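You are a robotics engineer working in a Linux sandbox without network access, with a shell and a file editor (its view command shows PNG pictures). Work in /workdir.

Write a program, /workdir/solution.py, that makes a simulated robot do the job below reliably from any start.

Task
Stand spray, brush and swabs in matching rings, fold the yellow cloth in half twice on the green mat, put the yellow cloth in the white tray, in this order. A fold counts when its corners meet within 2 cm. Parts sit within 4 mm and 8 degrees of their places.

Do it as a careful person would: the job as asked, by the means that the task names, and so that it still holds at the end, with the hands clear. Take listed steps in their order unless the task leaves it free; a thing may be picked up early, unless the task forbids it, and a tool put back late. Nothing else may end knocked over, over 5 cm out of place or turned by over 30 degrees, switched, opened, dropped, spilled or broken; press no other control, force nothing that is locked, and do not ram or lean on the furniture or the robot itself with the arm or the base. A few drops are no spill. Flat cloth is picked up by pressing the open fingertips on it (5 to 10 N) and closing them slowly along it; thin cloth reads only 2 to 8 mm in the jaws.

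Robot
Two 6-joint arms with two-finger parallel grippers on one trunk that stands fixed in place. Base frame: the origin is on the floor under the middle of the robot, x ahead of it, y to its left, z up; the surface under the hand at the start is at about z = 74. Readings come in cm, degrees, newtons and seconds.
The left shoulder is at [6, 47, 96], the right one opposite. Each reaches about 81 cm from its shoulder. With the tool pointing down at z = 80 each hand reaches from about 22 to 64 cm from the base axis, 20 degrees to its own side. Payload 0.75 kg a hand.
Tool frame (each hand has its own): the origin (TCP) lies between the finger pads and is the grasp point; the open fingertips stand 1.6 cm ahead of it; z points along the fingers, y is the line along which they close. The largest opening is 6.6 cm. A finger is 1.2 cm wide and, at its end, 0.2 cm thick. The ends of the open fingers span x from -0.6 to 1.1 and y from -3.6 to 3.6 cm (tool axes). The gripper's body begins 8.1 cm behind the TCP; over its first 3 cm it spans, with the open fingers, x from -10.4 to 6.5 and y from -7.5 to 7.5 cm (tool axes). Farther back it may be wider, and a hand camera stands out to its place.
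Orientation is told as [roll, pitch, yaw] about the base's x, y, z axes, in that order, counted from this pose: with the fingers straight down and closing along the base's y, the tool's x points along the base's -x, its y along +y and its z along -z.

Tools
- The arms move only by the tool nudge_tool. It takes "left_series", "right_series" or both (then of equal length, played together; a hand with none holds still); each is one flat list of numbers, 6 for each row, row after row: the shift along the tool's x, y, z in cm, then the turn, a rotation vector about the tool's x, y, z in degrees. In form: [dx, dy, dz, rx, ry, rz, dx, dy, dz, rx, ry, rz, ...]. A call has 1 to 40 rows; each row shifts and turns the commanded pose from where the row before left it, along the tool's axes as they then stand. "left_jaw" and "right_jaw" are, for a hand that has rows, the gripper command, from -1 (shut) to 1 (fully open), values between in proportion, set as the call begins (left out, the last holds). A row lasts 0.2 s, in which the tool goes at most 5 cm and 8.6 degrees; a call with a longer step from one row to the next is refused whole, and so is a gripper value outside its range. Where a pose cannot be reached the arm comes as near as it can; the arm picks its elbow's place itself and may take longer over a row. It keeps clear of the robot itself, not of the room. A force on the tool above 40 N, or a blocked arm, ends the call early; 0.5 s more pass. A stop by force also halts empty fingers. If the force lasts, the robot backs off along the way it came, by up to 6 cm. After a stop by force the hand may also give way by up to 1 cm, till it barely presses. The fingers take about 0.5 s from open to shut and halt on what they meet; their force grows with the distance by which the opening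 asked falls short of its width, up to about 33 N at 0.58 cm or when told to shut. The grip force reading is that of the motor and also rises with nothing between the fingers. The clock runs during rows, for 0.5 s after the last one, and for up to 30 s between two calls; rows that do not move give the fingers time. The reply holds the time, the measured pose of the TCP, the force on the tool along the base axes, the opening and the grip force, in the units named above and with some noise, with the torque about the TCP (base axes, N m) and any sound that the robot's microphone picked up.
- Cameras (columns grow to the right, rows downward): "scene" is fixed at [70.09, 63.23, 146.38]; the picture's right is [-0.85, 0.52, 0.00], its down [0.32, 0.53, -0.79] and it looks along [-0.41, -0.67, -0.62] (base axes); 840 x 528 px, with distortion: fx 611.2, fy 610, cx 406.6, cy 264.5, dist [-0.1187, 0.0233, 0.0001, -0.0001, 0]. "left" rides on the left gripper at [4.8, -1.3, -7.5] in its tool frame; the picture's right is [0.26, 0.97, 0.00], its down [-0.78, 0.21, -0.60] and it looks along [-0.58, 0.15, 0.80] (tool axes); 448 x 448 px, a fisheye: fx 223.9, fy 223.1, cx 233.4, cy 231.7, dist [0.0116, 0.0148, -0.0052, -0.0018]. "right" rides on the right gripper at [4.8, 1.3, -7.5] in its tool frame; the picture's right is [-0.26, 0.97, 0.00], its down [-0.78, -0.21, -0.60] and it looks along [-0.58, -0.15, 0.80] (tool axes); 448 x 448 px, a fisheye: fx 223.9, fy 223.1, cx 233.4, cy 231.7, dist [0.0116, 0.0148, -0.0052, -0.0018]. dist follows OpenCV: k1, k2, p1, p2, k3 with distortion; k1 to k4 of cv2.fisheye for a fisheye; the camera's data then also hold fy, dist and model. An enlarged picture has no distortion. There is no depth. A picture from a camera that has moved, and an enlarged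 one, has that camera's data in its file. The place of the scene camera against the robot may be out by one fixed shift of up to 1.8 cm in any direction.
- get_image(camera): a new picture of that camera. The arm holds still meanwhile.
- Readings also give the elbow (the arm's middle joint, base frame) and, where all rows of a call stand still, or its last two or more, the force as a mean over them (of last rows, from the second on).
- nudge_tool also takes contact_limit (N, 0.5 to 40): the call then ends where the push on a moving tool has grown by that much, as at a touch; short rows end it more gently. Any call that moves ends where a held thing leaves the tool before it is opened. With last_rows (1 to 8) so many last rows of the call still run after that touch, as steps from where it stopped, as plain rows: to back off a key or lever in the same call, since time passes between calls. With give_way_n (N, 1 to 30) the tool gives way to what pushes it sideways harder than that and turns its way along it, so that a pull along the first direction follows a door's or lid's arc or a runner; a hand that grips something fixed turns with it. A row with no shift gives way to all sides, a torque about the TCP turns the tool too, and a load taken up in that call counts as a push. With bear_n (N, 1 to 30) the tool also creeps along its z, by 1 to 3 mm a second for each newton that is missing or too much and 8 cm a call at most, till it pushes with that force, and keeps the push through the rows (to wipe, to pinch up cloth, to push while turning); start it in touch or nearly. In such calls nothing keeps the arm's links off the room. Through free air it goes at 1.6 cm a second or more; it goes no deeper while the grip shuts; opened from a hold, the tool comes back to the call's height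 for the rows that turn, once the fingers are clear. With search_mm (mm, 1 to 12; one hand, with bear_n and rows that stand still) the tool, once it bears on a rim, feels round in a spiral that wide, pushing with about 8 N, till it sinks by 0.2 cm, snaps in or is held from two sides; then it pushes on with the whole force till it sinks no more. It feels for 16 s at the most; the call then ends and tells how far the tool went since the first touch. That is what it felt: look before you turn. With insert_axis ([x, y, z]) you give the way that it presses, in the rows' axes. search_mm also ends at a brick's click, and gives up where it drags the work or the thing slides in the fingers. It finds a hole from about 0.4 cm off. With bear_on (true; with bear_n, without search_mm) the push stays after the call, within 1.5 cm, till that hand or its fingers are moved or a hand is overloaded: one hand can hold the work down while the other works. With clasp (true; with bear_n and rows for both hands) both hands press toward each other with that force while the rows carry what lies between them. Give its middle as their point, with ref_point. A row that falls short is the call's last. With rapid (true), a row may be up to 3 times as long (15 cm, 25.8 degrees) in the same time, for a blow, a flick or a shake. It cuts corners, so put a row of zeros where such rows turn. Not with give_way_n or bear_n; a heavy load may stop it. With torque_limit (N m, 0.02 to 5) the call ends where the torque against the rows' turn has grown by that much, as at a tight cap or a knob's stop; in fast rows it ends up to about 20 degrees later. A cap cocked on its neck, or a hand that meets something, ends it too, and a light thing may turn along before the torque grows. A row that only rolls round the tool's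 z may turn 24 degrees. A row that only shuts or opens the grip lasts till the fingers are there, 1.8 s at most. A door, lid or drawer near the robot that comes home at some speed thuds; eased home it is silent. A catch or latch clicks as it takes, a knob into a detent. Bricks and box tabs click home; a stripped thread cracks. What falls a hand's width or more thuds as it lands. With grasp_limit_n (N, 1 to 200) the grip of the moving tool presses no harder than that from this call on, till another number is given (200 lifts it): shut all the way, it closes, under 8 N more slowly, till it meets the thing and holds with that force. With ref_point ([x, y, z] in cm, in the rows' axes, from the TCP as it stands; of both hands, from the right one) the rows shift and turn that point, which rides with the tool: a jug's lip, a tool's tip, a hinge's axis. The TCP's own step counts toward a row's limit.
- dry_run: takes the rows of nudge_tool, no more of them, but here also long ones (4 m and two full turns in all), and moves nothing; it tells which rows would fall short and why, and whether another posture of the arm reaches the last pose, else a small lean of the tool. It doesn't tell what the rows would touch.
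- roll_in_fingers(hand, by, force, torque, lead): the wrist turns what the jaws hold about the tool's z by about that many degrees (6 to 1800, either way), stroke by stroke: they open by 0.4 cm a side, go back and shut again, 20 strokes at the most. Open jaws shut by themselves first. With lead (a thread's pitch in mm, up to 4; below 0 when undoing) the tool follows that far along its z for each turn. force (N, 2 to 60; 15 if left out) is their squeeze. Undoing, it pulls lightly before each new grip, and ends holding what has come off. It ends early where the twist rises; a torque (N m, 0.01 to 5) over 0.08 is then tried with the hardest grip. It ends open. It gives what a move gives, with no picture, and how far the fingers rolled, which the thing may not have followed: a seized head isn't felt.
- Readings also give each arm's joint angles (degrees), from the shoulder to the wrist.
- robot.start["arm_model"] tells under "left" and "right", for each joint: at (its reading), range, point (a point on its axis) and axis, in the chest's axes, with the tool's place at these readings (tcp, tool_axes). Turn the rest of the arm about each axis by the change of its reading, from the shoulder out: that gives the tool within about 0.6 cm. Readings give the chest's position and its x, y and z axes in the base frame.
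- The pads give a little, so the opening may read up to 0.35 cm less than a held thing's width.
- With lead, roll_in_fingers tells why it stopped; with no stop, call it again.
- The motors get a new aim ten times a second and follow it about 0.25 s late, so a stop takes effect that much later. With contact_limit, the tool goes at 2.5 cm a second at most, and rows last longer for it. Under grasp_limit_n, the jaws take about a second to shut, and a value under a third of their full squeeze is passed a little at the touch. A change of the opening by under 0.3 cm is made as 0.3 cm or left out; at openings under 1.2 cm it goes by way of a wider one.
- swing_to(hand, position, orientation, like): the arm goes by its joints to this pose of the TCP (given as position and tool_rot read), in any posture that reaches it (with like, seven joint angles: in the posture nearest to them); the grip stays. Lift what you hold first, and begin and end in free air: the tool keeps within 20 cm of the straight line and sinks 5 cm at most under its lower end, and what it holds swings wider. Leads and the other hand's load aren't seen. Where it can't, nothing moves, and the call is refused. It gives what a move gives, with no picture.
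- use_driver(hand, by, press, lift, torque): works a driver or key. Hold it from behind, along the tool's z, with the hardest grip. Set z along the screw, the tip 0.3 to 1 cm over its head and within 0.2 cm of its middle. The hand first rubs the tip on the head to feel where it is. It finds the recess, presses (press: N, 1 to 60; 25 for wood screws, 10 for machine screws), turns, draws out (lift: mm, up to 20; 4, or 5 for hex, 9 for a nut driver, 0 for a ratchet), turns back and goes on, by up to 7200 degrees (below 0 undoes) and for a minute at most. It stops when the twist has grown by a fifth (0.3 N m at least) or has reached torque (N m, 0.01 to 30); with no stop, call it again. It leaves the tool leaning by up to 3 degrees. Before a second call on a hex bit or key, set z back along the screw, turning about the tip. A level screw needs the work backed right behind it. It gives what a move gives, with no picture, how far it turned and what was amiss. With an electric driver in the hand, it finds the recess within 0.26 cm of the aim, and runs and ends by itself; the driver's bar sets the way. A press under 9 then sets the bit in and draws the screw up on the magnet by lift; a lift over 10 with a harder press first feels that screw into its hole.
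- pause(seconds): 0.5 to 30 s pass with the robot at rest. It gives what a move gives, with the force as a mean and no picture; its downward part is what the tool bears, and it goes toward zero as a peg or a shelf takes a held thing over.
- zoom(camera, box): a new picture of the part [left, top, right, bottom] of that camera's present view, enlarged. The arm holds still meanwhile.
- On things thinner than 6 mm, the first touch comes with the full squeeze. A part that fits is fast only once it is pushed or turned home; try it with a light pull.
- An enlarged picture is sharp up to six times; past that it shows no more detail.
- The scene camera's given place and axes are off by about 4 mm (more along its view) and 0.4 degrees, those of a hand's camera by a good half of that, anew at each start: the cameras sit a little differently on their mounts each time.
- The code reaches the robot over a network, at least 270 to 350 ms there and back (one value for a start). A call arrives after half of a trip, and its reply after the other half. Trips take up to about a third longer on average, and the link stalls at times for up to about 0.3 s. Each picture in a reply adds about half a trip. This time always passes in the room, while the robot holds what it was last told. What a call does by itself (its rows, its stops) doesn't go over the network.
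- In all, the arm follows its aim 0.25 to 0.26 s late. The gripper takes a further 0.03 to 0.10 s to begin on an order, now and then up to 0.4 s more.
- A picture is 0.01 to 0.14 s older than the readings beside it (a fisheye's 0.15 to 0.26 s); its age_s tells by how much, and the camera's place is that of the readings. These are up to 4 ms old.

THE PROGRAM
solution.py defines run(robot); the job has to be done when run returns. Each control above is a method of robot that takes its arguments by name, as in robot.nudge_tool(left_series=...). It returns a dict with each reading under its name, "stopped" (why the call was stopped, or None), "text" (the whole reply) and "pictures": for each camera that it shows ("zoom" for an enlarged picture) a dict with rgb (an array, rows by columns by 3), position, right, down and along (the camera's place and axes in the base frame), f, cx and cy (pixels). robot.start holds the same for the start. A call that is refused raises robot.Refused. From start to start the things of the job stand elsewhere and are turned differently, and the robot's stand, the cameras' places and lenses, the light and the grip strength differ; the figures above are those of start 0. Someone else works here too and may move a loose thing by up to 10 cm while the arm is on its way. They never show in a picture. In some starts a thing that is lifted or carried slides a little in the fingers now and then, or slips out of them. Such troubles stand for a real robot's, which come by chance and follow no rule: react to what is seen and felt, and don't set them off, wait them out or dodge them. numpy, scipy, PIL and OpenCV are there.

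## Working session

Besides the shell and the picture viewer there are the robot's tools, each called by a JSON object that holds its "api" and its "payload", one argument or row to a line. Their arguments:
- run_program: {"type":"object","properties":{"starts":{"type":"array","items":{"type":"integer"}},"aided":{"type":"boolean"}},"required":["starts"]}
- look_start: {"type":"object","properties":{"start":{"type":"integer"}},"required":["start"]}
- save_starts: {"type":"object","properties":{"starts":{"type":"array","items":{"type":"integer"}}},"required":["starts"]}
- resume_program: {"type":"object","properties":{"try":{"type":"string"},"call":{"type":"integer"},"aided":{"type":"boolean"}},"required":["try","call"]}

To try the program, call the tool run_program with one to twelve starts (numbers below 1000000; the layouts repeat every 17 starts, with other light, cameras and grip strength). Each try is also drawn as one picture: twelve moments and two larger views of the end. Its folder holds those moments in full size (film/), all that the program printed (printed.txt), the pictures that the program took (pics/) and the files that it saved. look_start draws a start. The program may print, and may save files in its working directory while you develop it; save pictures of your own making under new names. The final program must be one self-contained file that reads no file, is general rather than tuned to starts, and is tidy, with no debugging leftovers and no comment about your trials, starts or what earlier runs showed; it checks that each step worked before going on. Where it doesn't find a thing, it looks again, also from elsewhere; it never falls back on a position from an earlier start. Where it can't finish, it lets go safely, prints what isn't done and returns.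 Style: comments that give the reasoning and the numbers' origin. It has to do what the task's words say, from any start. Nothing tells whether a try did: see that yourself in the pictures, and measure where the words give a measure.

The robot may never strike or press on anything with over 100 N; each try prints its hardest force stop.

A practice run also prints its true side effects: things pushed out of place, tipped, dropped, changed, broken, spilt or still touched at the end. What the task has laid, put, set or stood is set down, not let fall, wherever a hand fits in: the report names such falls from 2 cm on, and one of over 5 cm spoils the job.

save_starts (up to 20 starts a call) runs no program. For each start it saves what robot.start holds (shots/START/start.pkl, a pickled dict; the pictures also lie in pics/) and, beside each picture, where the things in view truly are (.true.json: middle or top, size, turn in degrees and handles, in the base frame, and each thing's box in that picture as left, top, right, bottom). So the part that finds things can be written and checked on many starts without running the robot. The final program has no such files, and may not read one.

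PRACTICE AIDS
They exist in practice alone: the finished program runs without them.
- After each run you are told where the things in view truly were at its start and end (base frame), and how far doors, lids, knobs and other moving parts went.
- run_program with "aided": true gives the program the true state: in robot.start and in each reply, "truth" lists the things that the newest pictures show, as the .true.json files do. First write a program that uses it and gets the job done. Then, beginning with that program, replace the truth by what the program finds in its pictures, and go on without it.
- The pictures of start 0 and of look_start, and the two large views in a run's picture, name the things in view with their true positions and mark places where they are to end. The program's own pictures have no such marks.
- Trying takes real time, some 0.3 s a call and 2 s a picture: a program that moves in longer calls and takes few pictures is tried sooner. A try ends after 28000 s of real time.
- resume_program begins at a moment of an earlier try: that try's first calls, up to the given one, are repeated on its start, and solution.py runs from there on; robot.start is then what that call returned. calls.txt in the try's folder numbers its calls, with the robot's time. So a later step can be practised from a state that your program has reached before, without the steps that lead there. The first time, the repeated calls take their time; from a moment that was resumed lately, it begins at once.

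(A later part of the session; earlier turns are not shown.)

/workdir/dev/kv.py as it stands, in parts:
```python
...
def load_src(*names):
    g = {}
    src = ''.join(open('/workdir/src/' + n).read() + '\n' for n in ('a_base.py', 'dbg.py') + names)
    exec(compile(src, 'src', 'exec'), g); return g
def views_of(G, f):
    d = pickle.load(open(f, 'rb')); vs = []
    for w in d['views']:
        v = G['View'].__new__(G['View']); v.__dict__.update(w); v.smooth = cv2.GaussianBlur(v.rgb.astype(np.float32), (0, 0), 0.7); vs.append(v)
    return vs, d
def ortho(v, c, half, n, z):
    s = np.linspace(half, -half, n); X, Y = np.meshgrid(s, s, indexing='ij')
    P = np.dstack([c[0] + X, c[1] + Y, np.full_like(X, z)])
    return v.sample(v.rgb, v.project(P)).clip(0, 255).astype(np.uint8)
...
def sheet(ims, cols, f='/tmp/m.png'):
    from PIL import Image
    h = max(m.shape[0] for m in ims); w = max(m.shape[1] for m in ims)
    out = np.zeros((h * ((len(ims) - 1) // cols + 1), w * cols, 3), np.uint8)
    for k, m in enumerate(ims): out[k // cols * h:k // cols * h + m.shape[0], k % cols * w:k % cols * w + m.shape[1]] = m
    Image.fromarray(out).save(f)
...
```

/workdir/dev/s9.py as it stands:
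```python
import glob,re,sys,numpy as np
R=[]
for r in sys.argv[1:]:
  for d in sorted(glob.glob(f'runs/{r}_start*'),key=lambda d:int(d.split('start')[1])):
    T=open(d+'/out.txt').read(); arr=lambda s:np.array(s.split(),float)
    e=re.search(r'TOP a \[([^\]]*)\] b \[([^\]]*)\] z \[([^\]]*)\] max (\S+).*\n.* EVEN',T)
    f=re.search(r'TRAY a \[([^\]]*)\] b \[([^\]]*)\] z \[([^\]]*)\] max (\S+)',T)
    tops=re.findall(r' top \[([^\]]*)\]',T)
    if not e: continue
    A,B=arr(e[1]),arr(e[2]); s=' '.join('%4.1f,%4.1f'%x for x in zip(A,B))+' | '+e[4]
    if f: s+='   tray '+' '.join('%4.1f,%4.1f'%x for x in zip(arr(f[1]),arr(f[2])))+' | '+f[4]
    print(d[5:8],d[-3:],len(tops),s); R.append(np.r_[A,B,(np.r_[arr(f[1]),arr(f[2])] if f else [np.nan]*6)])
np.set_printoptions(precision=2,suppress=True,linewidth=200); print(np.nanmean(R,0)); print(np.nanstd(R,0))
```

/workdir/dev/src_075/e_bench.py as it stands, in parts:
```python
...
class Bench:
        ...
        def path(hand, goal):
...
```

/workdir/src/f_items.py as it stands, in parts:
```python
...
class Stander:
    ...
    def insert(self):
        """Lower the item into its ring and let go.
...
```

{"api": "run_program", "payload": {
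  "starts": [100063,100061,100067,100070,100073,100075,100077,100078,100079,100080,100081,100083],
  "aided": true
}}

```text
start 100063: the program ran to its end; ended at 529 s after 275 calls; force stops 1, the hardest at 46 N; side effects: none; picture: runs/080_start100063/film.png
truly, at the start (base frame, cm): screen spray middle [67.2, -24.4, 79.6], turned -13.0 degrees; dust brush middle [61.3, -25.4, 78.2], turned -84.0 degrees; swab tube middle [62.6, -31.8, 78.0], turned 173.0 degrees; yellow cloth middle [46.0, 10.0, 74.3], its own corners [[29.6, 26.9, 74.3], [29.3, -5.4, 74.3], [61.6, -6.2, 74.3], [61.8, 26.1, 74.3]], 100% lying open; green mat top [47.3, 8.0, 74.2], turned 90.0 degrees; white tray top [39.1, -25.0, 74.4], turned 90.0 degrees; white tray middle [41.8, -25.0, 75.7], turned -90.0 degrees; battery cell middle [34.8, -43.0, 75.5], turned -90.0 degrees; battery cell middle [38.8, -43.0, 75.5], turned 90.0 degrees; battery cell middle [42.8, -43.0, 75.5], turned 90.0 degrees; battery cell middle [46.8, -43.0, 75.5], turned -90.0 degrees; cell rest middle [44.8, -43.0, 74.5], turned -90.0 degrees; battery cell middle [50.8, -43.0, 75.5], turned -90.0 degrees; battery cell middle [54.8, -43.0, 75.5], turned 90.0 degrees; lower battery shell middle [44.8, -64.0, 74.6], turned -90.0 degrees
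truly, at the end (base frame, cm): screen spray middle [52.1, -18.5, 80.0], turned 21.0 degrees; dust brush middle [52.0, -25.2, 78.6], turned -44.0 degrees; swab tube middle [59.1, -31.6, 75.4], turned 83.0 degrees; yellow cloth middle [38.8, -25.4, 74.9], its own corners [[46.9, -17.5, 74.5], [46.4, -18.3, 75.0], [46.3, -17.5, 74.9], [46.0, -17.3, 74.6]], 26% lying open; green mat top [47.3, 8.0, 74.2], turned 90.0 degrees; white tray top [39.2, -24.9, 74.4], turned 90.0 degrees; white tray middle [41.9, -24.9, 75.7], turned -90.0 degrees; battery cell middle [34.8, -43.0, 75.5], turned -90.0 degrees; battery cell middle [38.8, -43.0, 75.5], turned 90.0 degrees; battery cell middle [42.8, -43.0, 75.5], turned 90.0 degrees; cell rest middle [44.8, -43.0, 74.5], turned -90.0 degrees; battery cell middle [46.8, -43.0, 75.5], turned -90.0 degrees; port board middle [48.8, 58.8, 75.6], turned -90.0 degrees; battery cell middle [50.8, -43.0, 75.5], turned -90.0 degrees; battery cell middle [54.8, -43.0, 75.5], turned 90.0 degrees; loudspeaker middle [54.7, 58.8, 75.7], turned -90.0 degrees
The job is done.

start 100061: the program ran to its end; ended at 436 s after 251 calls; force stops 0; side effects: none; picture: runs/080_start100061/film.png
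truly, at the start (base frame, cm): screen spray middle [60.2, -24.7, 79.6], turned 162.0 degrees; dust brush middle [66.1, -20.2, 78.2], turned 82.0 degrees; swab tube middle [71.7, -24.4, 78.0], turned -24.0 degrees; yellow cloth middle [45.5, 6.0, 74.3], its own corners [[27.3, 21.2, 74.3], [30.4, -11.0, 74.3], [62.6, -8.6, 74.3], [59.5, 23.6, 74.3]], 100% lying open; green mat top [47.3, 8.0, 74.2], turned 90.0 degrees; white tray top [39.1, -25.0, 74.4], turned 90.0 degrees; battery cell middle [46.8, -43.0, 75.5], turned -90.0 degrees; battery cell middle [42.8, -43.0, 75.5], turned 90.0 degrees; battery cell middle [50.8, -43.0, 75.5], turned -90.0 degrees; battery cell middle [38.8, -43.0, 75.5], turned 90.0 degrees; cell rest middle [44.8, -43.0, 74.5], turned -90.0 degrees; battery cell middle [54.8, -43.0, 75.5], turned 90.0 degrees; battery cell middle [34.8, -43.0, 75.5], turned -90.0 degrees; white tray middle [41.8, -25.0, 75.7], turned -90.0 degrees; lower battery shell middle [44.8, -64.0, 74.6], turned -90.0 degrees; upper battery shell middle [56.3, -64.0, 74.7], turned -90.0 degrees
truly, at the end (base frame, cm): screen spray middle [52.0, -18.7, 80.0], turned 170.0 degrees; dust brush middle [52.0, -25.3, 78.6], turned 104.0 degrees; swab tube middle [52.1, -31.4, 78.4], turned 0.0 degrees; yellow cloth middle [39.1, -24.8, 74.9], its own corners [[47.6, -17.9, 74.5], [47.4, -17.9, 74.9], [47.3, -17.4, 74.8], [47.0, -17.9, 74.6]], 26% lying open; green mat top [47.3, 8.0, 74.2], turned 90.0 degrees; white tray top [39.2, -25.0, 74.4], turned 90.0 degrees; white tray middle [41.9, -25.0, 75.7], turned -90.0 degrees; battery cell middle [34.8, -43.0, 75.5], turned -90.0 degrees; battery cell middle [38.8, -43.0, 75.5], turned 90.0 degrees; battery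 cell middle [42.8, -43.0, 75.5], turned 90.0 degrees; cell rest middle [44.8, -43.0, 74.5], turned -90.0 degrees; battery cell middle [46.8, -43.0, 75.5], turned -90.0 degrees; port board middle [48.8, 58.8, 75.6], turned -90.0 degrees; battery cell middle [50.8, -43.0, 75.5], turned -90.0 degrees; battery cell middle [54.8, -43.0, 75.5], turned 90.0 degrees; loudspeaker middle [54.7, 58.8, 75.7], turned -90.0 degrees
The job is done.

start 100067: the program ran to its end; ended at 420 s after 229 calls; force stops 0; side effects: none; picture: runs/080_start100067/film.png
truly, at the start (base frame, cm): screen spray middle [72.9, -24.1, 79.6], turned 88.0 degrees; dust brush middle [60.4, -28.3, 78.2], turned -36.0 degrees; swab tube middle [61.7, -41.7, 78.0], turned 133.0 degrees; yellow cloth middle [48.7, -3.0, 74.3], its own corners [[29.2, 10.5, 74.3], [35.2, -21.3, 74.3], [67.0, -16.0, 74.3], [61.1, 15.8, 74.3]], 100% lying open; green mat top [47.3, -2.0, 74.2], turned 90.0 degrees; white tray top [39.1, -35.0, 74.4], turned 90.0 degrees; white tray middle [41.8, -35.0, 75.7], turned -90.0 degrees; battery cell middle [34.8, -53.0, 75.5], turned -90.0 degrees; battery cell middle [38.8, -53.0, 75.5], turned 90.0 degrees; battery cell middle [42.8, -53.0, 75.5], turned 90.0 degrees; battery cell middle [46.8, -53.0, 75.5], turned -90.0 degrees; cell rest middle [44.8, -53.0, 74.5], turned -90.0 degrees; battery cell middle [50.8, -53.0, 75.5], turned -90.0 degrees; battery cell middle [54.8, -53.0, 75.5], turned 90.0 degrees
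truly, at the end (base frame, cm): screen spray middle [51.9, -28.6, 80.0], turned 67.0 degrees; dust brush middle [52.0, -35.3, 78.6], turned -74.0 degrees; swab tube middle [51.9, -41.4, 78.4], turned 165.0 degrees; yellow cloth middle [38.7, -34.7, 74.9], its own corners [[46.6, -27.3, 74.5], [46.3, -27.0, 75.0], [46.3, -26.1, 74.8], [46.3, -27.5, 74.7]], 27% lying open; green mat top [47.3, -2.0, 74.2], turned 90.0 degrees; white tray top [39.1, -35.0, 74.4], turned 90.0 degrees; white tray middle [41.8, -35.0, 75.7], turned -90.0 degrees; battery cell middle [34.8, -53.0, 75.5], turned -90.0 degrees; battery cell middle [38.8, -53.0, 75.5], turned 90.0 degrees; battery cell middle [42.8, -53.0, 75.5], turned 90.0 degrees; cell rest middle [44.8, -53.0, 74.5], turned -90.0 degrees; battery cell middle [46.8, -53.0, 75.5], turned -90.0 degrees; port board middle [48.8, 48.8, 75.6], turned -90.0 degrees; battery cell middle [50.8, -53.0, 75.5], turned -90.0 degrees; loudspeaker middle [54.7, 48.8, 75.7], turned -90.0 degrees; battery cell middle [54.8, -53.0, 75.5], turned 90.0 degrees
The job is done.

start 100070: the program ran to its end; ended at 416 s after 229 calls; force stops 0; side effects: none; picture: runs/080_start100070/film.png
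truly, at the start (base frame, cm): screen spray middle [59.1, -27.2, 79.6], turned 175.0 degrees; dust brush middle [71.4, -20.6, 78.2], turned 16.0 degrees; swab tube middle [63.8, -17.4, 78.0], turned 33.0 degrees; yellow cloth middle [46.0, 5.9, 74.3], its own corners [[28.0, 21.4, 74.3], [30.7, -10.8, 74.3], [62.9, -8.9, 74.3], [60.3, 23.3, 74.3]], 100% lying open; green mat top [47.3, 8.0, 74.2], turned 90.0 degrees; white tray top [39.1, -25.0, 74.4], turned 90.0 degrees; minus contact middle [35.6, -83.1, 75.5], turned -90.0 degrees; bridge contact middle [42.2, -83.1, 75.5], turned -90.0 degrees; contact rest middle [44.8, -85.5, 74.5], turned -90.0 degrees; lower battery shell middle [44.8, -64.0, 74.6], turned -90.0 degrees; upper battery shell middle [56.3, -64.0, 74.7], turned -90.0 degrees; battery cell middle [34.8, -43.0, 75.5], turned -90.0 degrees; white tray middle [41.8, -25.0, 75.7], turned -90.0 degrees; battery cell middle [38.8, -43.0, 75.5], turned 90.0 degrees; battery cell middle [42.8, -43.0, 75.5], turned 90.0 degrees; cell rest middle [44.8, -43.0, 74.5], turned -90.0 degrees
truly, at the end (base frame, cm): screen spray middle [52.1, -18.6, 80.0], turned -173.0 degrees; dust brush middle [52.1, -25.2, 78.6], turned 31.0 degrees; swab tube middle [52.0, -31.3, 78.4], turned 43.0 degrees; yellow cloth middle [39.4, -25.4, 74.9], its own corners [[47.9, -18.0, 74.5], [48.0, -19.5, 74.9], [47.5, -17.8, 74.9], [47.3, -18.2, 74.7]], 27% lying open; green mat top [47.3, 8.0, 74.2], turned 90.0 degrees; white tray top [39.1, -25.0, 74.4], turned 90.0 degrees; white tray middle [41.8, -25.0, 75.7], turned -90.0 degrees; battery cell middle [34.8, -43.0, 75.5], turned -90.0 degrees; battery cell middle [38.8, -43.0, 75.5], turned 90.0 degrees; battery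 cell middle [42.8, -43.0, 75.5], turned 90.0 degrees; cell rest middle [44.8, -43.0, 74.5], turned -90.0 degrees; battery cell middle [46.8, -43.0, 75.5], turned -90.0 degrees; port board middle [48.8, 58.8, 75.6], turned -90.0 degrees; battery cell middle [50.8, -43.0, 75.5], turned -90.0 degrees; loudspeaker middle [54.7, 58.8, 75.7], turned -90.0 degrees; battery cell middle [54.8, -43.0, 75.5], turned 90.0 degrees
The job is done.

start 100073: the program ran to its end; ended at 400 s after 237 calls; force stops 0; side effects: none; picture: runs/080_start100073/film.png
truly, at the start (base frame, cm): screen spray middle [59.4, -21.9, 79.6], turned -11.0 degrees; dust brush middle [61.1, -36.8, 78.2], turned 155.0 degrees; swab tube middle [58.9, -27.8, 78.0], turned -26.0 degrees; yellow cloth middle [45.3, 7.2, 74.3], its own corners [[26.5, 21.6, 74.3], [31.0, -10.4, 74.3], [63.0, -6.6, 74.3], [58.5, 25.4, 74.3]], 100% lying open; green mat top [47.3, 8.0, 74.2], turned 90.0 degrees; white tray top [39.1, -25.0, 74.4], turned 90.0 degrees; white tray middle [41.8, -25.0, 75.7], turned -90.0 degrees; battery cell middle [34.8, -43.0, 75.5], turned -90.0 degrees; battery cell middle [38.8, -43.0, 75.5], turned 90.0 degrees; battery cell middle [42.8, -43.0, 75.5], turned 90.0 degrees; battery cell middle [46.8, -43.0, 75.5], turned -90.0 degrees; cell rest middle [44.8, -43.0, 74.5], turned -90.0 degrees; battery cell middle [50.8, -43.0, 75.5], turned -90.0 degrees; battery cell middle [54.8, -43.0, 75.5], turned 90.0 degrees
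truly, at the end (base frame, cm): screen spray middle [52.3, -18.7, 80.0], turned 58.0 degrees; dust brush middle [52.2, -25.3, 78.6], turned -171.0 degrees; swab tube middle [52.0, -31.6, 78.4], turned -51.0 degrees; yellow cloth middle [39.0, -25.1, 74.8], its own corners [[47.4, -17.3, 74.5], [46.8, -18.0, 74.9], [46.5, -17.2, 74.8], [46.5, -17.3, 74.7]], 26% lying open; green mat top [47.3, 8.0, 74.2], turned 90.0 degrees; white tray top [39.4, -24.8, 74.4], turned 89.0 degrees; white tray middle [42.1, -24.9, 75.7], turned -91.0 degrees; battery cell middle [34.8, -43.0, 75.5], turned -90.0 degrees; battery cell middle [38.8, -43.0, 75.5], turned 90.0 degrees; battery cell middle [42.8, -43.0, 75.5], turned 90.0 degrees; cell rest middle [44.8, -43.0, 74.5], turned -90.0 degrees; battery cell middle [46.8, -43.0, 75.5], turned -90.0 degrees; port board middle [48.8, 58.8, 75.6], turned -90.0 degrees; battery cell middle [50.8, -43.0, 75.5], turned -90.0 degrees; loudspeaker middle [54.7, 58.8, 75.7], turned -90.0 degrees; battery cell middle [54.8, -43.0, 75.5], turned 90.0 degrees
The job is done.

start 100075: the program ran to its end; ended at 411 s after 226 calls; force stops 0; side effects: none; picture: runs/080_start100075/film.png
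truly, at the start (base frame, cm): screen spray middle [66.5, -18.6, 79.6], turned 165.0 degrees; dust brush middle [65.7, -30.4, 78.2], turned -76.0 degrees; swab tube middle [60.9, -41.2, 78.0], turned 7.0 degrees; yellow cloth middle [45.7, 5.7, 74.3], its own corners [[27.6, 21.0, 74.3], [30.5, -11.2, 74.3], [62.7, -9.0, 74.3], [59.8, 23.2, 74.3]], 100% lying open; green mat top [47.3, 8.0, 74.2], turned 90.0 degrees; white tray top [39.1, -25.0, 74.4], turned 90.0 degrees; minus contact middle [35.6, -83.1, 75.5], turned -90.0 degrees; bridge contact middle [42.2, -83.1, 75.5], turned -90.0 degrees; contact rest middle [44.8, -85.5, 74.5], turned -90.0 degrees; lower battery shell middle [44.8, -64.0, 74.6], turned -90.0 degrees; white tray middle [41.8, -25.0, 75.7], turned -90.0 degrees; upper battery shell middle [56.3, -64.0, 74.7], turned -90.0 degrees; battery cell middle [34.8, -43.0, 75.5], turned -90.0 degrees; battery cell middle [38.8, -43.0, 75.5], turned 90.0 degrees; battery cell middle [42.8, -43.0, 75.5], turned 90.0 degrees
truly, at the end (base frame, cm): screen spray middle [52.0, -18.7, 80.0], turned 171.0 degrees; dust brush middle [51.9, -25.1, 78.6], turned -46.0 degrees; swab tube middle [51.9, -31.5, 78.4], turned 41.0 degrees; yellow cloth middle [38.9, -25.1, 74.9], its own corners [[46.6, -17.4, 74.5], [46.7, -17.2, 74.9], [46.0, -16.2, 74.8], [45.9, -17.6, 74.7]], 27% lying open; green mat top [47.3, 8.0, 74.2], turned 90.0 degrees; white tray top [39.1, -25.0, 74.4], turned 90.0 degrees; white tray middle [41.8, -25.0, 75.7], turned -90.0 degrees; battery cell middle [34.8, -43.0, 75.5], turned -90.0 degrees; battery cell middle [38.8, -43.0, 75.5], turned 90.0 degrees; battery cell middle [42.8, -43.0, 75.5], turned 90.0 degrees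; cell rest middle [44.8, -43.0, 74.5], turned -90.0 degrees; battery cell middle [46.8, -43.0, 75.5], turned -90.0 degrees; port board middle [48.8, 58.8, 75.6], turned -90.0 degrees; battery cell middle [50.8, -43.0, 75.5], turned -90.0 degrees; loudspeaker middle [54.7, 58.8, 75.7], turned -90.0 degrees; battery cell middle [54.8, -43.0, 75.5], turned 90.0 degrees
The job is done.

start 100077: the program ran to its end; ended at 454 s after 246 calls; force stops 0; side effects: none; picture: runs/080_start100077/film.png
truly, at the start (base frame, cm): screen spray middle [65.6, -42.1, 79.6], turned 99.0 degrees; dust brush middle [62.4, -29.7, 78.2], turned -149.0 degrees; swab tube middle [59.4, -42.3, 78.0], turned 51.0 degrees; yellow cloth middle [46.4, 0.3, 74.3], its own corners [[29.2, 16.6, 74.3], [30.3, -15.7, 74.3], [62.6, -15.3, 74.3], [61.5, 17.0, 74.3]], 100% lying open; green mat top [47.3, -2.0, 74.2], turned 90.0 degrees; white tray top [39.1, -35.0, 74.4], turned 90.0 degrees; white tray middle [41.8, -35.0, 75.7], turned -90.0 degrees; battery cell middle [34.8, -53.0, 75.5], turned -90.0 degrees; battery cell middle [38.8, -53.0, 75.5], turned 90.0 degrees; battery cell middle [42.8, -53.0, 75.5], turned 90.0 degrees; battery cell middle [46.8, -53.0, 75.5], turned -90.0 degrees; cell rest middle [44.8, -53.0, 74.5], turned -90.0 degrees; battery cell middle [50.8, -53.0, 75.5], turned -90.0 degrees; battery cell middle [54.8, -53.0, 75.5], turned 90.0 degrees; lower battery shell middle [44.8, -74.0, 74.6], turned -90.0 degrees
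truly, at the end (base frame, cm): screen spray middle [52.0, -28.7, 80.0], turned 130.0 degrees; dust brush middle [51.9, -35.3, 78.6], turned -171.0 degrees; swab tube middle [52.0, -41.4, 78.4], turned 88.0 degrees; yellow cloth middle [38.4, -34.5, 74.8], its own corners [[46.7, -27.0, 74.5], [46.4, -27.3, 75.1], [46.3, -27.1, 74.9], [46.1, -26.7, 74.6]], 26% lying open; green mat top [47.3, -2.0, 74.2], turned 90.0 degrees; white tray top [39.1, -35.0, 74.4], turned 90.0 degrees; white tray middle [41.8, -35.0, 75.7], turned -90.0 degrees; battery cell middle [34.8, -53.0, 75.5], turned -90.0 degrees; battery cell middle [38.8, -53.0, 75.5], turned 90.0 degrees; battery cell middle [42.8, -53.0, 75.5], turned 90.0 degrees; cell rest middle [44.8, -53.0, 74.5], turned -90.0 degrees; battery cell middle [46.8, -53.0, 75.5], turned -90.0 degrees; port board middle [48.8, 48.8, 75.6], turned -90.0 degrees; battery cell middle [50.8, -53.0, 75.5], turned -90.0 degrees; loudspeaker middle [54.7, 48.8, 75.7], turned -90.0 degrees; battery cell middle [54.8, -53.0, 75.5], turned 90.0 degrees
The job is done.

start 100078: the program ran to its end; ended at 420 s after 225 calls; force stops 0; side effects: none; picture: runs/080_start100078/film.png
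truly, at the start (base frame, cm): screen spray middle [60.2, -24.7, 79.6], turned 162.0 degrees; dust brush middle [66.1, -20.2, 78.2], turned 82.0 degrees; swab tube middle [71.7, -24.4, 78.0], turned -24.0 degrees; yellow cloth middle [45.5, 6.0, 74.3], its own corners [[27.3, 21.2, 74.3], [30.4, -11.0, 74.3], [62.6, -8.6, 74.3], [59.5, 23.6, 74.3]], 100% lying open; green mat top [47.3, 8.0, 74.2], turned 90.0 degrees; white tray top [39.1, -25.0, 74.4], turned 90.0 degrees; minus contact middle [35.6, -83.1, 75.5], turned -90.0 degrees; bridge contact middle [42.2, -83.1, 75.5], turned -90.0 degrees; contact rest middle [44.8, -85.5, 74.5], turned -90.0 degrees; lower battery shell middle [44.8, -64.0, 74.6], turned -90.0 degrees; upper battery shell middle [56.3, -64.0, 74.7], turned -90.0 degrees; battery cell middle [34.8, -43.0, 75.5], turned -90.0 degrees; white tray middle [41.8, -25.0, 75.7], turned -90.0 degrees; battery cell middle [38.8, -43.0, 75.5], turned 90.0 degrees; battery cell middle [42.8, -43.0, 75.5], turned 90.0 degrees
truly, at the end (base frame, cm): screen spray middle [51.8, -18.6, 80.0], turned 171.0 degrees; dust brush middle [51.9, -25.3, 78.6], turned 103.0 degrees; swab tube middle [51.9, -31.4, 78.4], turned 1.0 degrees; yellow cloth middle [38.3, -24.8, 74.9], its own corners [[46.2, -16.6, 74.5], [45.7, -17.3, 75.0], [45.2, -16.1, 75.0], [45.4, -16.8, 74.7]], 26% lying open; green mat top [47.3, 8.0, 74.2], turned 90.0 degrees; white tray top [39.1, -25.0, 74.4], turned 90.0 degrees; white tray middle [41.8, -25.0, 75.7], turned -90.0 degrees; battery cell middle [34.8, -43.0, 75.5], turned -90.0 degrees; battery cell middle [38.8, -43.0, 75.5], turned 90.0 degrees; battery cell middle [42.8, -43.0, 75.5], turned 90.0 degrees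; cell rest middle [44.8, -43.0, 74.5], turned -90.0 degrees; battery cell middle [46.8, -43.0, 75.5], turned -90.0 degrees; port board middle [48.8, 58.8, 75.6], turned -90.0 degrees; battery cell middle [50.8, -43.0, 75.5], turned -90.0 degrees; loudspeaker middle [54.7, 58.8, 75.7], turned -90.0 degrees; battery cell middle [54.8, -43.0, 75.5], turned 90.0 degrees
The job is done.

start 100079: the program ran to its end; ended at 461 s after 247 calls; force stops 0; side effects: none; picture: runs/080_start100079/film.png
truly, at the start (base frame, cm): screen spray middle [61.4, -45.0, 79.6], turned 40.0 degrees; dust brush middle [69.0, -16.5, 78.2], turned 88.0 degrees; swab tube middle [67.9, -31.0, 78.0], turned -88.0 degrees; yellow cloth middle [46.0, 7.0, 74.3], its own corners [[27.6, 22.0, 74.3], [31.1, -10.2, 74.3], [63.3, -7.4, 74.3], [59.8, 24.8, 74.3]], 100% lying open; green mat top [47.3, 8.0, 74.2], turned 90.0 degrees; white tray top [39.1, -25.0, 74.4], turned 90.0 degrees; minus contact middle [35.6, -83.1, 75.5], turned -90.0 degrees; bridge contact middle [42.2, -83.1, 75.5], turned -90.0 degrees; contact rest middle [44.8, -85.5, 74.5], turned -90.0 degrees; lower battery shell middle [44.8, -64.0, 74.6], turned -90.0 degrees; white tray middle [41.8, -25.0, 75.7], turned -90.0 degrees; upper battery shell middle [56.3, -64.0, 74.7], turned -90.0 degrees; battery cell middle [34.8, -43.0, 75.5], turned -90.0 degrees
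truly, at the end (base frame, cm): screen spray middle [52.0, -18.8, 80.0], turned 69.0 degrees; dust brush middle [51.9, -25.4, 78.6], turned 113.0 degrees; swab tube middle [52.0, -31.5, 78.4], turned -64.0 degrees; yellow cloth middle [38.7, -25.6, 74.8], its own corners [[46.6, -17.6, 74.5], [46.2, -18.1, 75.0], [46.2, -17.6, 74.9], [46.0, -17.7, 74.7]], 26% lying open; green mat top [47.3, 8.0, 74.2], turned 90.0 degrees; white tray top [39.1, -25.1, 74.4], turned 90.0 degrees; white tray middle [41.8, -25.1, 75.7], turned -90.0 degrees; battery cell middle [34.8, -43.0, 75.5], turned -90.0 degrees; battery cell middle [38.8, -43.0, 75.5], turned 90.0 degrees; battery cell middle [42.8, -43.0, 75.5], turned 90.0 degrees; cell rest middle [44.8, -43.0, 74.5], turned -90.0 degrees; battery cell middle [46.8, -43.0, 75.5], turned -90.0 degrees; port board middle [48.8, 58.8, 75.6], turned -90.0 degrees; battery cell middle [50.8, -43.0, 75.5], turned -90.0 degrees; battery cell middle [54.8, -43.0, 75.5], turned 90.0 degrees; loudspeaker middle [54.7, 58.8, 75.7], turned -90.0 degrees
The job is done.

start 100080: the program ran to its end; ended at 402 s after 225 calls; force stops 0; side effects: none; picture: runs/080_start100080/film.png
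truly, at the start (base frame, cm): screen spray middle [67.2, -24.4, 79.6], turned -13.0 degrees; dust brush middle [61.3, -25.4, 78.2], turned -84.0 degrees; swab tube middle [62.6, -31.8, 78.0], turned 173.0 degrees; yellow cloth middle [46.0, 10.0, 74.3], its own corners [[29.6, 26.9, 74.3], [29.3, -5.4, 74.3], [61.6, -6.2, 74.3], [61.8, 26.1, 74.3]], 100% lying open; green mat top [47.3, 8.0, 74.2], turned 90.0 degrees; white tray top [39.1, -25.0, 74.4], turned 90.0 degrees; battery cell middle [42.8, -43.0, 75.5], turned 90.0 degrees; battery cell middle [38.8, -43.0, 75.5], turned 90.0 degrees; battery cell middle [46.8, -43.0, 75.5], turned -90.0 degrees; battery cell middle [34.8, -43.0, 75.5], turned -90.0 degrees; battery cell middle [50.8, -43.0, 75.5], turned -90.0 degrees; cell rest middle [44.8, -43.0, 74.5], turned -90.0 degrees; battery cell middle [54.8, -43.0, 75.5], turned 90.0 degrees; white tray middle [41.8, -25.0, 75.7], turned -90.0 degrees; lower battery shell middle [44.8, -64.0, 74.6], turned -90.0 degrees; upper battery shell middle [56.3, -64.0, 74.7], turned -90.0 degrees
truly, at the end (base frame, cm): screen spray middle [51.9, -18.9, 80.0], turned 20.0 degrees; dust brush middle [51.8, -25.3, 78.6], turned -38.0 degrees; swab tube middle [51.8, -31.6, 78.4], turned -159.0 degrees; yellow cloth middle [38.4, -25.4, 74.8], its own corners [[46.0, -17.3, 74.5], [46.5, -18.0, 75.0], [46.3, -17.3, 74.8], [45.2, -17.7, 74.7]], 27% lying open; green mat top [47.3, 8.0, 74.2], turned 90.0 degrees; white tray top [39.0, -25.1, 74.4], turned 90.0 degrees; white tray middle [41.7, -25.1, 75.7], turned -90.0 degrees; battery cell middle [34.8, -43.0, 75.5], turned -90.0 degrees; battery cell middle [38.8, -43.0, 75.5], turned 90.0 degrees; battery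 cell middle [42.8, -43.0, 75.5], turned 90.0 degrees; cell rest middle [44.8, -43.0, 74.5], turned -90.0 degrees; battery cell middle [46.8, -43.0, 75.5], turned -90.0 degrees; port board middle [48.8, 58.8, 75.6], turned -90.0 degrees; battery cell middle [50.8, -43.0, 75.5], turned -90.0 degrees; loudspeaker middle [54.7, 58.8, 75.7], turned -90.0 degrees; battery cell middle [54.8, -43.0, 75.5], turned 90.0 degrees
The job is done.

start 100081: the program ran to its end; ended at 498 s after 286 calls; force stops 0; side effects: none; picture: runs/080_start100081/film.png
truly, at the start (base frame, cm): screen spray middle [71.4, -23.9, 79.6], turned 0.0 degrees; dust brush middle [58.7, -35.9, 78.2], turned -178.0 degrees; swab tube middle [58.8, -26.3, 78.0], turned -145.0 degrees; yellow cloth middle [50.5, -1.5, 74.3], its own corners [[31.9, 13.1, 74.3], [35.9, -18.9, 74.3], [68.0, -15.5, 74.3], [64.0, 16.5, 74.3]], 100% lying open; green mat top [47.3, -2.0, 74.2], turned 90.0 degrees; white tray top [39.1, -35.0, 74.4], turned 90.0 degrees; white tray middle [41.8, -35.0, 75.7], turned -90.0 degrees; battery cell middle [38.8, -53.0, 75.5], turned 90.0 degrees; battery cell middle [42.8, -53.0, 75.5], turned 90.0 degrees; battery cell middle [34.8, -53.0, 75.5], turned -90.0 degrees; battery cell middle [46.8, -53.0, 75.5], turned -90.0 degrees; cell rest middle [44.8, -53.0, 74.5], turned -90.0 degrees; battery cell middle [50.8, -53.0, 75.5], turned -90.0 degrees; battery cell middle [54.8, -53.0, 75.5], turned 90.0 degrees; lower battery shell middle [44.8, -74.0, 74.6], turned -90.0 degrees
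truly, at the end (base frame, cm): screen spray middle [52.0, -28.5, 80.0], turned -22.0 degrees; dust brush middle [51.9, -35.3, 78.6], turned -161.0 degrees; swab tube middle [52.0, -41.3, 78.4], turned 166.0 degrees; yellow cloth middle [39.9, -33.4, 74.9], its own corners [[48.8, -27.2, 74.5], [48.8, -27.9, 75.0], [48.9, -26.2, 74.8], [48.3, -27.0, 74.6]], 27% lying open; green mat top [47.3, -2.0, 74.2], turned 90.0 degrees; white tray top [39.1, -35.0, 74.4], turned 90.0 degrees; white tray middle [41.8, -35.0, 75.7], turned -90.0 degrees; battery cell middle [34.8, -53.0, 75.5], turned -90.0 degrees; battery cell middle [38.8, -53.0, 75.5], turned 90.0 degrees; battery cell middle [42.8, -53.0, 75.5], turned 90.0 degrees; cell rest middle [44.8, -53.0, 74.5], turned -90.0 degrees; battery cell middle [46.8, -53.0, 75.5], turned -90.0 degrees; port board middle [48.8, 48.8, 75.6], turned -90.0 degrees; battery cell middle [50.8, -53.0, 75.5], turned -90.0 degrees; battery cell middle [54.8, -53.0, 75.5], turned 90.0 degrees; loudspeaker middle [54.7, 48.8, 75.7], turned -90.0 degrees
The job is done.

start 100083: the program ran to its end; ended at 471 s after 287 calls; force stops 0; side effects: none; picture: runs/080_start100083/film.png
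truly, at the start (base frame, cm): screen spray middle [63.7, -40.5, 79.6], turned -136.0 degrees; dust brush middle [59.7, -25.6, 78.2], turned -145.0 degrees; swab tube middle [68.8, -22.5, 78.0], turned -136.0 degrees; yellow cloth middle [47.5, 6.2, 74.3], its own corners [[29.7, 21.9, 74.3], [32.0, -10.4, 74.3], [64.2, -8.8, 74.3], [62.0, 23.4, 74.3]], 100% lying open; green mat top [47.3, 3.0, 74.2], turned 90.0 degrees; white tray top [39.1, -30.0, 74.4], turned 90.0 degrees; minus contact middle [35.6, -88.1, 75.5], turned -90.0 degrees; bridge contact middle [42.2, -88.1, 75.5], turned -90.0 degrees; lower battery shell middle [44.8, -69.0, 74.6], turned -90.0 degrees; contact rest middle [44.8, -90.5, 74.5], turned -90.0 degrees; white tray middle [41.8, -30.0, 75.7], turned -90.0 degrees; battery cell middle [34.8, -48.0, 75.5], turned -90.0 degrees; upper battery shell middle [56.3, -69.0, 74.7], turned -90.0 degrees; battery cell middle [38.8, -48.0, 75.5], turned 90.0 degrees
truly, at the end (base frame, cm): screen spray middle [51.9, -23.6, 80.0], turned -116.0 degrees; dust brush middle [52.0, -30.3, 78.6], turned 174.0 degrees; swab tube middle [51.9, -36.4, 78.4], turned -120.0 degrees; yellow cloth middle [34.3, 11.1, 74.9], its own corners [[40.7, 19.7, 74.3], [41.0, 18.9, 74.7], [39.6, 20.3, 74.6], [41.6, 19.3, 74.3]], 26% lying open; green mat top [47.3, 3.0, 74.2], turned 90.0 degrees; white tray top [39.1, -30.0, 74.4], turned 90.0 degrees; white tray middle [41.8, -30.0, 75.7], turned -90.0 degrees; battery cell middle [34.8, -48.0, 75.5], turned -90.0 degrees; battery cell middle [38.8, -48.0, 75.5], turned 90.0 degrees; battery cell middle [42.8, -48.0, 75.5], turned 90.0 degrees; cell rest middle [44.8, -48.0, 74.5], turned -90.0 degrees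; battery cell middle [46.8, -48.0, 75.5], turned -90.0 degrees; port board middle [48.8, 53.8, 75.6], turned -90.0 degrees; battery cell middle [50.8, -48.0, 75.5], turned -90.0 degrees; loudspeaker middle [54.7, 53.8, 75.7], turned -90.0 degrees; battery cell middle [54.8, -48.0, 75.5], turned 90.0 degrees
Stopped: the corners of the second fold don't meet. Not done: fold it in half again; put it in the tray.
```

```bash
cd /workdir; python3 dev/s9.py 080; awk '/plan swabs/{f=1} /SEE 1/{f=0} f' runs/080_start100063/out.txt | grep -v locate | cut -c1-230; grep RESULT runs/080_start100063/out.txt | tail -2 | cut -c1-150; echo; grep -E "NIP|lips|STANDS|DRAG1|PINCHED|SHEAR|TOP|  top|EVEN|Trouble|SEE" runs/080_start100083/out.txt | cut -c1-130
```

```text
080 061 4  0.1,-0.7  0.4,-0.6 -0.4,-0.6 | 0.9   tray -0.0,-0.6  0.5,-0.3 -0.0,-0.2 | 0.7
080 063 3  0.3,-0.9  0.2,-0.4 -0.6,-0.2 | 1.2   tray  0.2,-0.9 -0.0,-0.6 -0.8,-0.5 | 1.1
080 067 4 -0.3,-0.3  0.8,-0.3 -0.1,-0.5 | 1.1   tray -0.2,-0.3  1.2,-0.3  0.3,-0.3 | 1.4
080 070 4 -0.2,-0.6  1.1,-1.0 -0.2,-0.6 | 1.5   tray -0.2,-0.6  0.2,-0.4 -1.5, 0.1 | 1.8
080 073 4 -0.0,-0.9  0.6,-0.7 -0.3,-0.5 | 1.0   tray -0.0,-0.9  0.1,-0.9 -0.7,-0.6 | 1.0
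080 075 3 -0.1,-0.8  0.9,-0.7 -0.4,-0.3 | 1.4   tray -0.2,-0.7  1.2,-0.6  0.2, 0.1 | 1.4
080 077 3  0.2,-0.7 -0.1,-0.3 -0.6,-0.4 | 1.0   tray  0.3,-0.6 -0.1,-0.4 -0.3,-0.3 | 0.8
080 078 3 -0.1,-0.6  0.5,-0.4 -0.6, 0.1 | 1.2   tray -0.2,-0.8  0.5,-1.0 -0.7,-0.5 | 1.3
080 079 3 -0.1,-0.5  0.3,-0.4 -0.3,-0.4 | 0.7   tray -0.1,-0.6 -0.0,-0.4 -0.5,-0.4 | 0.8
080 080 3 -0.3,-0.7  0.7,-0.1 -0.3, 0.0 | 1.2   tray -0.4,-0.8  0.0, 0.3 -0.7, 0.5 | 1.4
080 081 3  0.0,-0.6  0.9, 0.0  0.3,-0.3 | 1.1   tray  0.2,-0.5  1.0, 0.1 -0.7, 0.0 | 1.7
080 083 5 -0.5, 0.8  0.5,-0.9 -1.7, 0.5 | 2.6
[-0.08  0.57 -0.43 -0.54 -0.48 -0.27 -0.05  0.42 -0.49 -0.66 -0.41 -0.19]
[0.22 0.32 0.45 0.43 0.29 0.31 0.21 0.48 0.49 0.17 0.36 0.32]
#72 t=136 plan swabs [ 3.  14.6 25.   1.1  5.1]
#74 t=141 see swabs [ 62.56 -32.19  73.34] 1.0 ([62.6, -31.8, 78.0], 0)
#76 t=144 see swabs [ 62.51 -32.18  73.59] 1.0 ([62.6, -31.8, 78.0], 0)
#78 t=146 see swabs [ 62.49 -32.17  73.75] 0.98 ([62.6, -31.8, 78.0], 0)
#79 t=149 gripped r [ 62.53 -32.28  79.47] [ -0.3 -25.6  14.8] gap 2.67 lag [ 0.1  -0.09  0.04] F [-5.4, -1.3, 0.4]
#79 t=149 carry 2.9457223666547705 8.5 0 39 room 2.5
#81 t=154   fits [0.9] 1
#82 t=154   fits [1.] 1
#82 t=154 held swabs 1.0 change [ 0.42 -0.15 -0.24] [-0.15  0.12  0.07] ([51.4, -31.5, 86.6], 1)
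#83 t=154 tray 1 [ 51.68 -25.82] -0.8 0.79 hand 0.06 [-0.1 -0.1] ([41.8, -25.0, 75.7], 0)
#84 t=154   ring [ 51.59 -32.02  74.4 ] [-0.    0.04  0.08] 0.93
#85 t=159    text: stopped in row 7 (right hand): the held thing left the tool; the commanded pose is now the measured one ['stopped in row 7 (right hand): the held thing left the tool; the commanded pose is now the measured one']
#86 t=159 tray 1 [ 51.67 -25.81] -0.8 0.81 hand -0.07 [ 0.2 -0. ] ([41.8, -25.0, 75.7], 0)
#87 t=159   ring [ 51.58 -32.01  74.4 ] [0.05 0.03 0.05] 0.86
#88 t=162 ENTER swabs [0. 0.] [-0.02  0.05  2.5 ] [1.6, 0.6, 2.0]
#90 t=166 HOME [ 1.11 -0.37  1.49] [-1.8, -6.2, 17.0]
#94 t=172 tray 1 [ 51.64 -25.84] -0.2 0.76 hand 0.1 [-1.2 -0.2] ([41.8, -25.0, 75.7], 0)
#94 t=172 found swabs [ 45.19 -54.19  74.  ] 2 0.0 ([60.8, -29.6, 75.4], 90)
#94 t=172 found swabs [ 58.32 -28.21  73.97] 1 0.38 ([60.8, -29.6, 75.4], 90)
#96 t=177 tray marks 25 0 0 0.0
#96 t=177 tray 15 [ 52.07 -25.71] -0.3 0.63 hand -0.17 [ 1.  -1.8] ([41.8, -25.0, 75.7], 0)
#96 t=177 RESULT swabs 1.0 ([60.8, -29.6, 75.4], 90) ([41.8, -25.0, 75.7], 0)
#98 t=182 tray marks 0 0 0 0.0
#98 t=182 tray 15 [ 51.8  -25.98] -1.3 0.62 hand -0.03 [-1.5  0.1] ([41.8, -25.0, 75.7], 0)
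#98 t=182 RESULT swabs 0.2 ([60.8, -29.6, 75.4], 90) ([41.8, -25.0, 75.7], 0)
#100 t=187 tray marks 25 0 0 0.0
#100 t=187 tray 15 [ 52.08 -26.25] -1.5 0.72 hand 0.29 [2.1 0.1] ([41.8, -25.0, 75.7], 0)
#100 t=187 RESULT swabs 0.6 ([60.8, -29.6, 75.4], 90) ([41.8, -25.0, 75.7], 0)
#262 t=494 RESULT swabs 0.2 ([60.8, -29.6, 75.4], 90) ([41.9, -24.9, 75.7], 0)
#264 t=499 RESULT swabs 0.6 ([60.8, -29.6, 75.4], 90) ([41.9, -24.9, 75.7], 0)

#104 t=182 SEE 1 [33.3  33.01] [47.43  6.36] 3.0
#112 t=207 NIP left 4.4 0.14 0.17
#112 t=207 NIP right 4.4 0.04 0.84
#124 t=233 SEE 2 [17.24 34.21] [35.28  2.41] 0.8
#128 t=237   lips left [-2.3  1.2] [ 2.2  0.  -0.9 -0.7]
#132 t=242   lips right [-2.5 -3.7] [-0.1  3.6  1.5 -4.4]
#132 t=242 DRAG1 l[3.  0.3] r[3.  3.2]
#144 t=262 SEE 2 [16.64 32.7 ] [36.38  2.81] 8.8
#148 t=266   lips left [0.6 0.8] [-0.   0.1 -0.3 -0. ]
#152 t=270   lips right [ 0.7 -0.4] [ 0.2  0.2 -5.6 -5.9]
#152 t=270 STANDS
#152 t=270 DRAG1 r[-0.  -1.1]
#163 t=290 SEE 2 [16.58 32.22] [36.08  2.56] 7.8
#167 t=294   lips left [-0.   0.8] [ 0.   0.1 -0.3 -0.1]
#171 t=298   lips right [ 0.1 -0.9] [ 0.2  0.9 -5.7 -7.1]
#171 t=298 STANDS
#171 t=298 DRAG1 r[-0.  -1.1]
#183 t=319 SEE 2 [16.4  32.48] [36.13  2.46] 5.4
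#187 t=323   lips left [-0.4  1. ] [ 0.3  0.1 -0.3 -0.1]
#191 t=327   lips right [-0.4 -1.5] [-0.1  1.6 -4.4 -7.2]
#191 t=327 DRAG1 l[ 0.7 -0. ] r[0.7 1.3]
#203 t=347 SEE 2 [16.6  32.44] [36.03  2.56] 8.3
#207 t=351   lips left [0.2 0.6] [ 0.   0.1 -0.4 -0.3]
#211 t=355   lips right [ 0.4 -0.2] [ 0.1  0.2 -5.2 -5.5]
#211 t=355 STANDS
#211 t=355 DRAG1 r[ 0.  -1.1]
#223 t=376 SEE 2 [16.41 32.48] [35.98  2.41] 6.8
#227 t=380   lips left [-0.5  0.8] [ 0.3  0.1 -0.3 -0.2]
#231 t=384   lips right [-0.3 -1.2] [-0.2  1.4 -5.  -7.3]
#245 t=406 PINCHED -16 0.39 d 2.2
#246 t=406 SHEAR (1.8, 2, 32, 4) [-0.1 -0. ] [0. 0.] [-0.3 -1.2]
#250 t=418 TOP a [-0.5 -3.1 -5.7] b [0.8 1.5 2.7] z [0. 0.] max 6.2 c0 [40.7 19.7 74.3]
#252 t=418 TOP a [-0.5 -3.1 -5.7] b [0.8 1.5 2.7] z [0. 0.] max 6.2 c0 [40.7 19.7 74.3]
#252 t=418   top [-5.1  1.8  0.5  0. ]
#255 t=422 TOP a [-0.5 -1.3 -3.6] b [ 0.8 -0.2  1.1] z [0.4 0.4] max 3.7 c0 [40.7 19.7 74.3]
#255 t=422   top [-3.2  0.3  0.5  0. ]
#258 t=425 TOP a [-0.4 -0.6 -2.9] b [ 0.9 -0.6  0.7] z [0.4 0.4] max 3.0 c0 [40.7 19.7 74.3]
#258 t=425   top [-2.5 -0.   0.5  0. ]
#261 t=428 TOP a [-0.4 -0.2 -2.2] b [ 0.9 -1.   0.2] z [0.4 0.4] max 2.4 c0 [40.7 19.7 74.3]
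#261 t=428   top [-1.9 -0.6  0.5  0. ]
#264 t=431 TOP a [-0.4  0.5 -1.6] b [ 0.9 -0.9  0.2] z [0.4 0.4] max 2.4 c0 [40.7 19.7 74.3]
#264 t=431   top [-1.3 -0.6  0.5  0. ]
#275 t=448 TOP a [-0.5  0.5 -1.7] b [ 0.8 -0.9  0.5] z [0.4 0.4] max 2.6 c0 [40.7 19.7 74.3]
#275 t=448 EVEN [ 1.7 -0.4  1.7]
#286 t=467 TOP a [-0.5  0.7 -0.8] b [ 0.8 -1.   0.2] z [0.3 0.4] max 2.3 c0 [40.7 19.7 74.3]
#286 t=467 EVEN [ 1.7 -1.3  2.4]
#286 t=467 Trouble the corners of the second fold don't meet
```

```bash
cd /workdir; cat > /tmp/f.py <<'EOF'
import sys; sys.path.insert(0,'/workdir/dev')
from kv import *
G=load_src('b_rig.py','c_mat.py','d_solids.py','e_bench.py','g_cloth.py')
ims=[]
fs=sorted(glob.glob('/workdir/runs/080_start100083/keep*see*'))
for f in fs[1:3]+fs[-1:]:
    vs,d=views_of(G,f)
    ims.append(ortho(vs[1],[36,0],20,420,74.6))
for f in fs[1:3]+fs[-1:]:
    vs,d=views_of(G,f)
    ims.append(ortho(vs[2],[36,0],20,420,74.6))
sheet(ims,3)
EOF
python3 /tmp/f.py; grep -h -E "NIP" runs/0[4-8]*/out.txt | awk '$NF>0.12{print ($NF>0.5)?"thick":"thin", $4}' | sort | uniq -c;  for d in runs/07[0-9]_* runs/080_*; do if grep -q -E "NIP.* (0\.[5-9][0-9]*|1\.[0-9]*)$" $d/out.txt; then echo "${d:5:3} ${d: -3} $(grep NIP $d/out.txt | awk '{print $4,$(NF-1),$NF}' | tr '\n' ' ') | $(grep -E 'lips' $d/out.txt | head -2 | sed 's/.*lips//' | tr '\n' ' ') drags $(grep -c DRAG1 $d/out.txt) stands $(grep -c STANDS $d/out.txt)"; fi; done
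```

```text
      1 thick [0.0,
      6 thick [0.0]
      1 thick [0.18,
      2 thick [0.19]
      1 thick [0.22]
      1 thick [0.24,
      4 thick [0.26]
      1 thick [0.27,
      1 thick [0.28]
      2 thick [0.2]
      1 thick left
      8 thick right
     11 thin [0.0,
      2 thin [0.16,
      4 thin [0.17,
      3 thin [0.18,
      4 thin [0.19,
      4 thin [0.2,
      9 thin [0.21,
     26 thin [0.22,
     17 thin [0.23,
     17 thin [0.24,
     11 thin [0.25,
      7 thin [0.26,
     13 thin [0.27,
      3 thin [0.28,
      4 thin [0.29,
      1 thin [0.32,
      3 thin [0.33,
      1 thin [0.38,
      2 thin [0.41,
      1 thin [0.69,
      1 thin [0.8,
      1 thin [0.82,
      1 thin [0.94,
     93 thin left
     86 thin right
073 039 left 0.07 0.28 right 0.44 0.87  |  left [-1.5 -2.6] [ 1.   2.4  1.2 -3.2]  right [-1.4 -3.5] [-0.   3.5  1.9 -4.5]  drags 1 stands 0
073 050 left 0.11 0.26 right 0.15 0.79  |  left [-1.2 -2.6] [ 0.7  2.5  1.9 -2.6]  right [-1.3 -2.7] [-0.   2.7  1.4 -5.5]  drags 2 stands 0
074 050 left -0.07 0.2 right -0.01 0.82  |  left [-1.3 -2.6] [ 0.9  2.5  1.6 -2.9]  right [-1.2 -4. ] [-0.   4.   2.2 -5.3]  drags 1 stands 0
077 067 left 0.07 0.83 right -0.02 0.25  |  left [-0.3 -3.5] [-0.2  3.5  1.6 -4.7]  right [-0.2 -2.7] [ 0.1  2.8  2.3 -2.9]  drags 2 stands 0
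077 073 left -0.11 0.23 right 0.17 0.84  |  left [-1.4 -2.5] [ 1.   2.4  1.2 -2.9]  right [-1.4 -3.9] [ 0.   3.8  2.2 -4.7]  drags 2 stands 1
080 061 left 0.19 0.22 right 0.22 0.81  |  left [-0.1 -5.3] [-0.2  5.2  3.7 -6.2]  right [-0.  -3.6] [ 0.1  3.7  2.4 -4.5]  drags 2 stands 0
080 083 left 0.14 0.17 right 0.04 0.84  |  left [-2.3  1.2] [ 2.2  0.  -0.9 -0.7]  right [-2.5 -3.7] [-0.1  3.6  1.5 -4.4]  drags 5 stands 3
```

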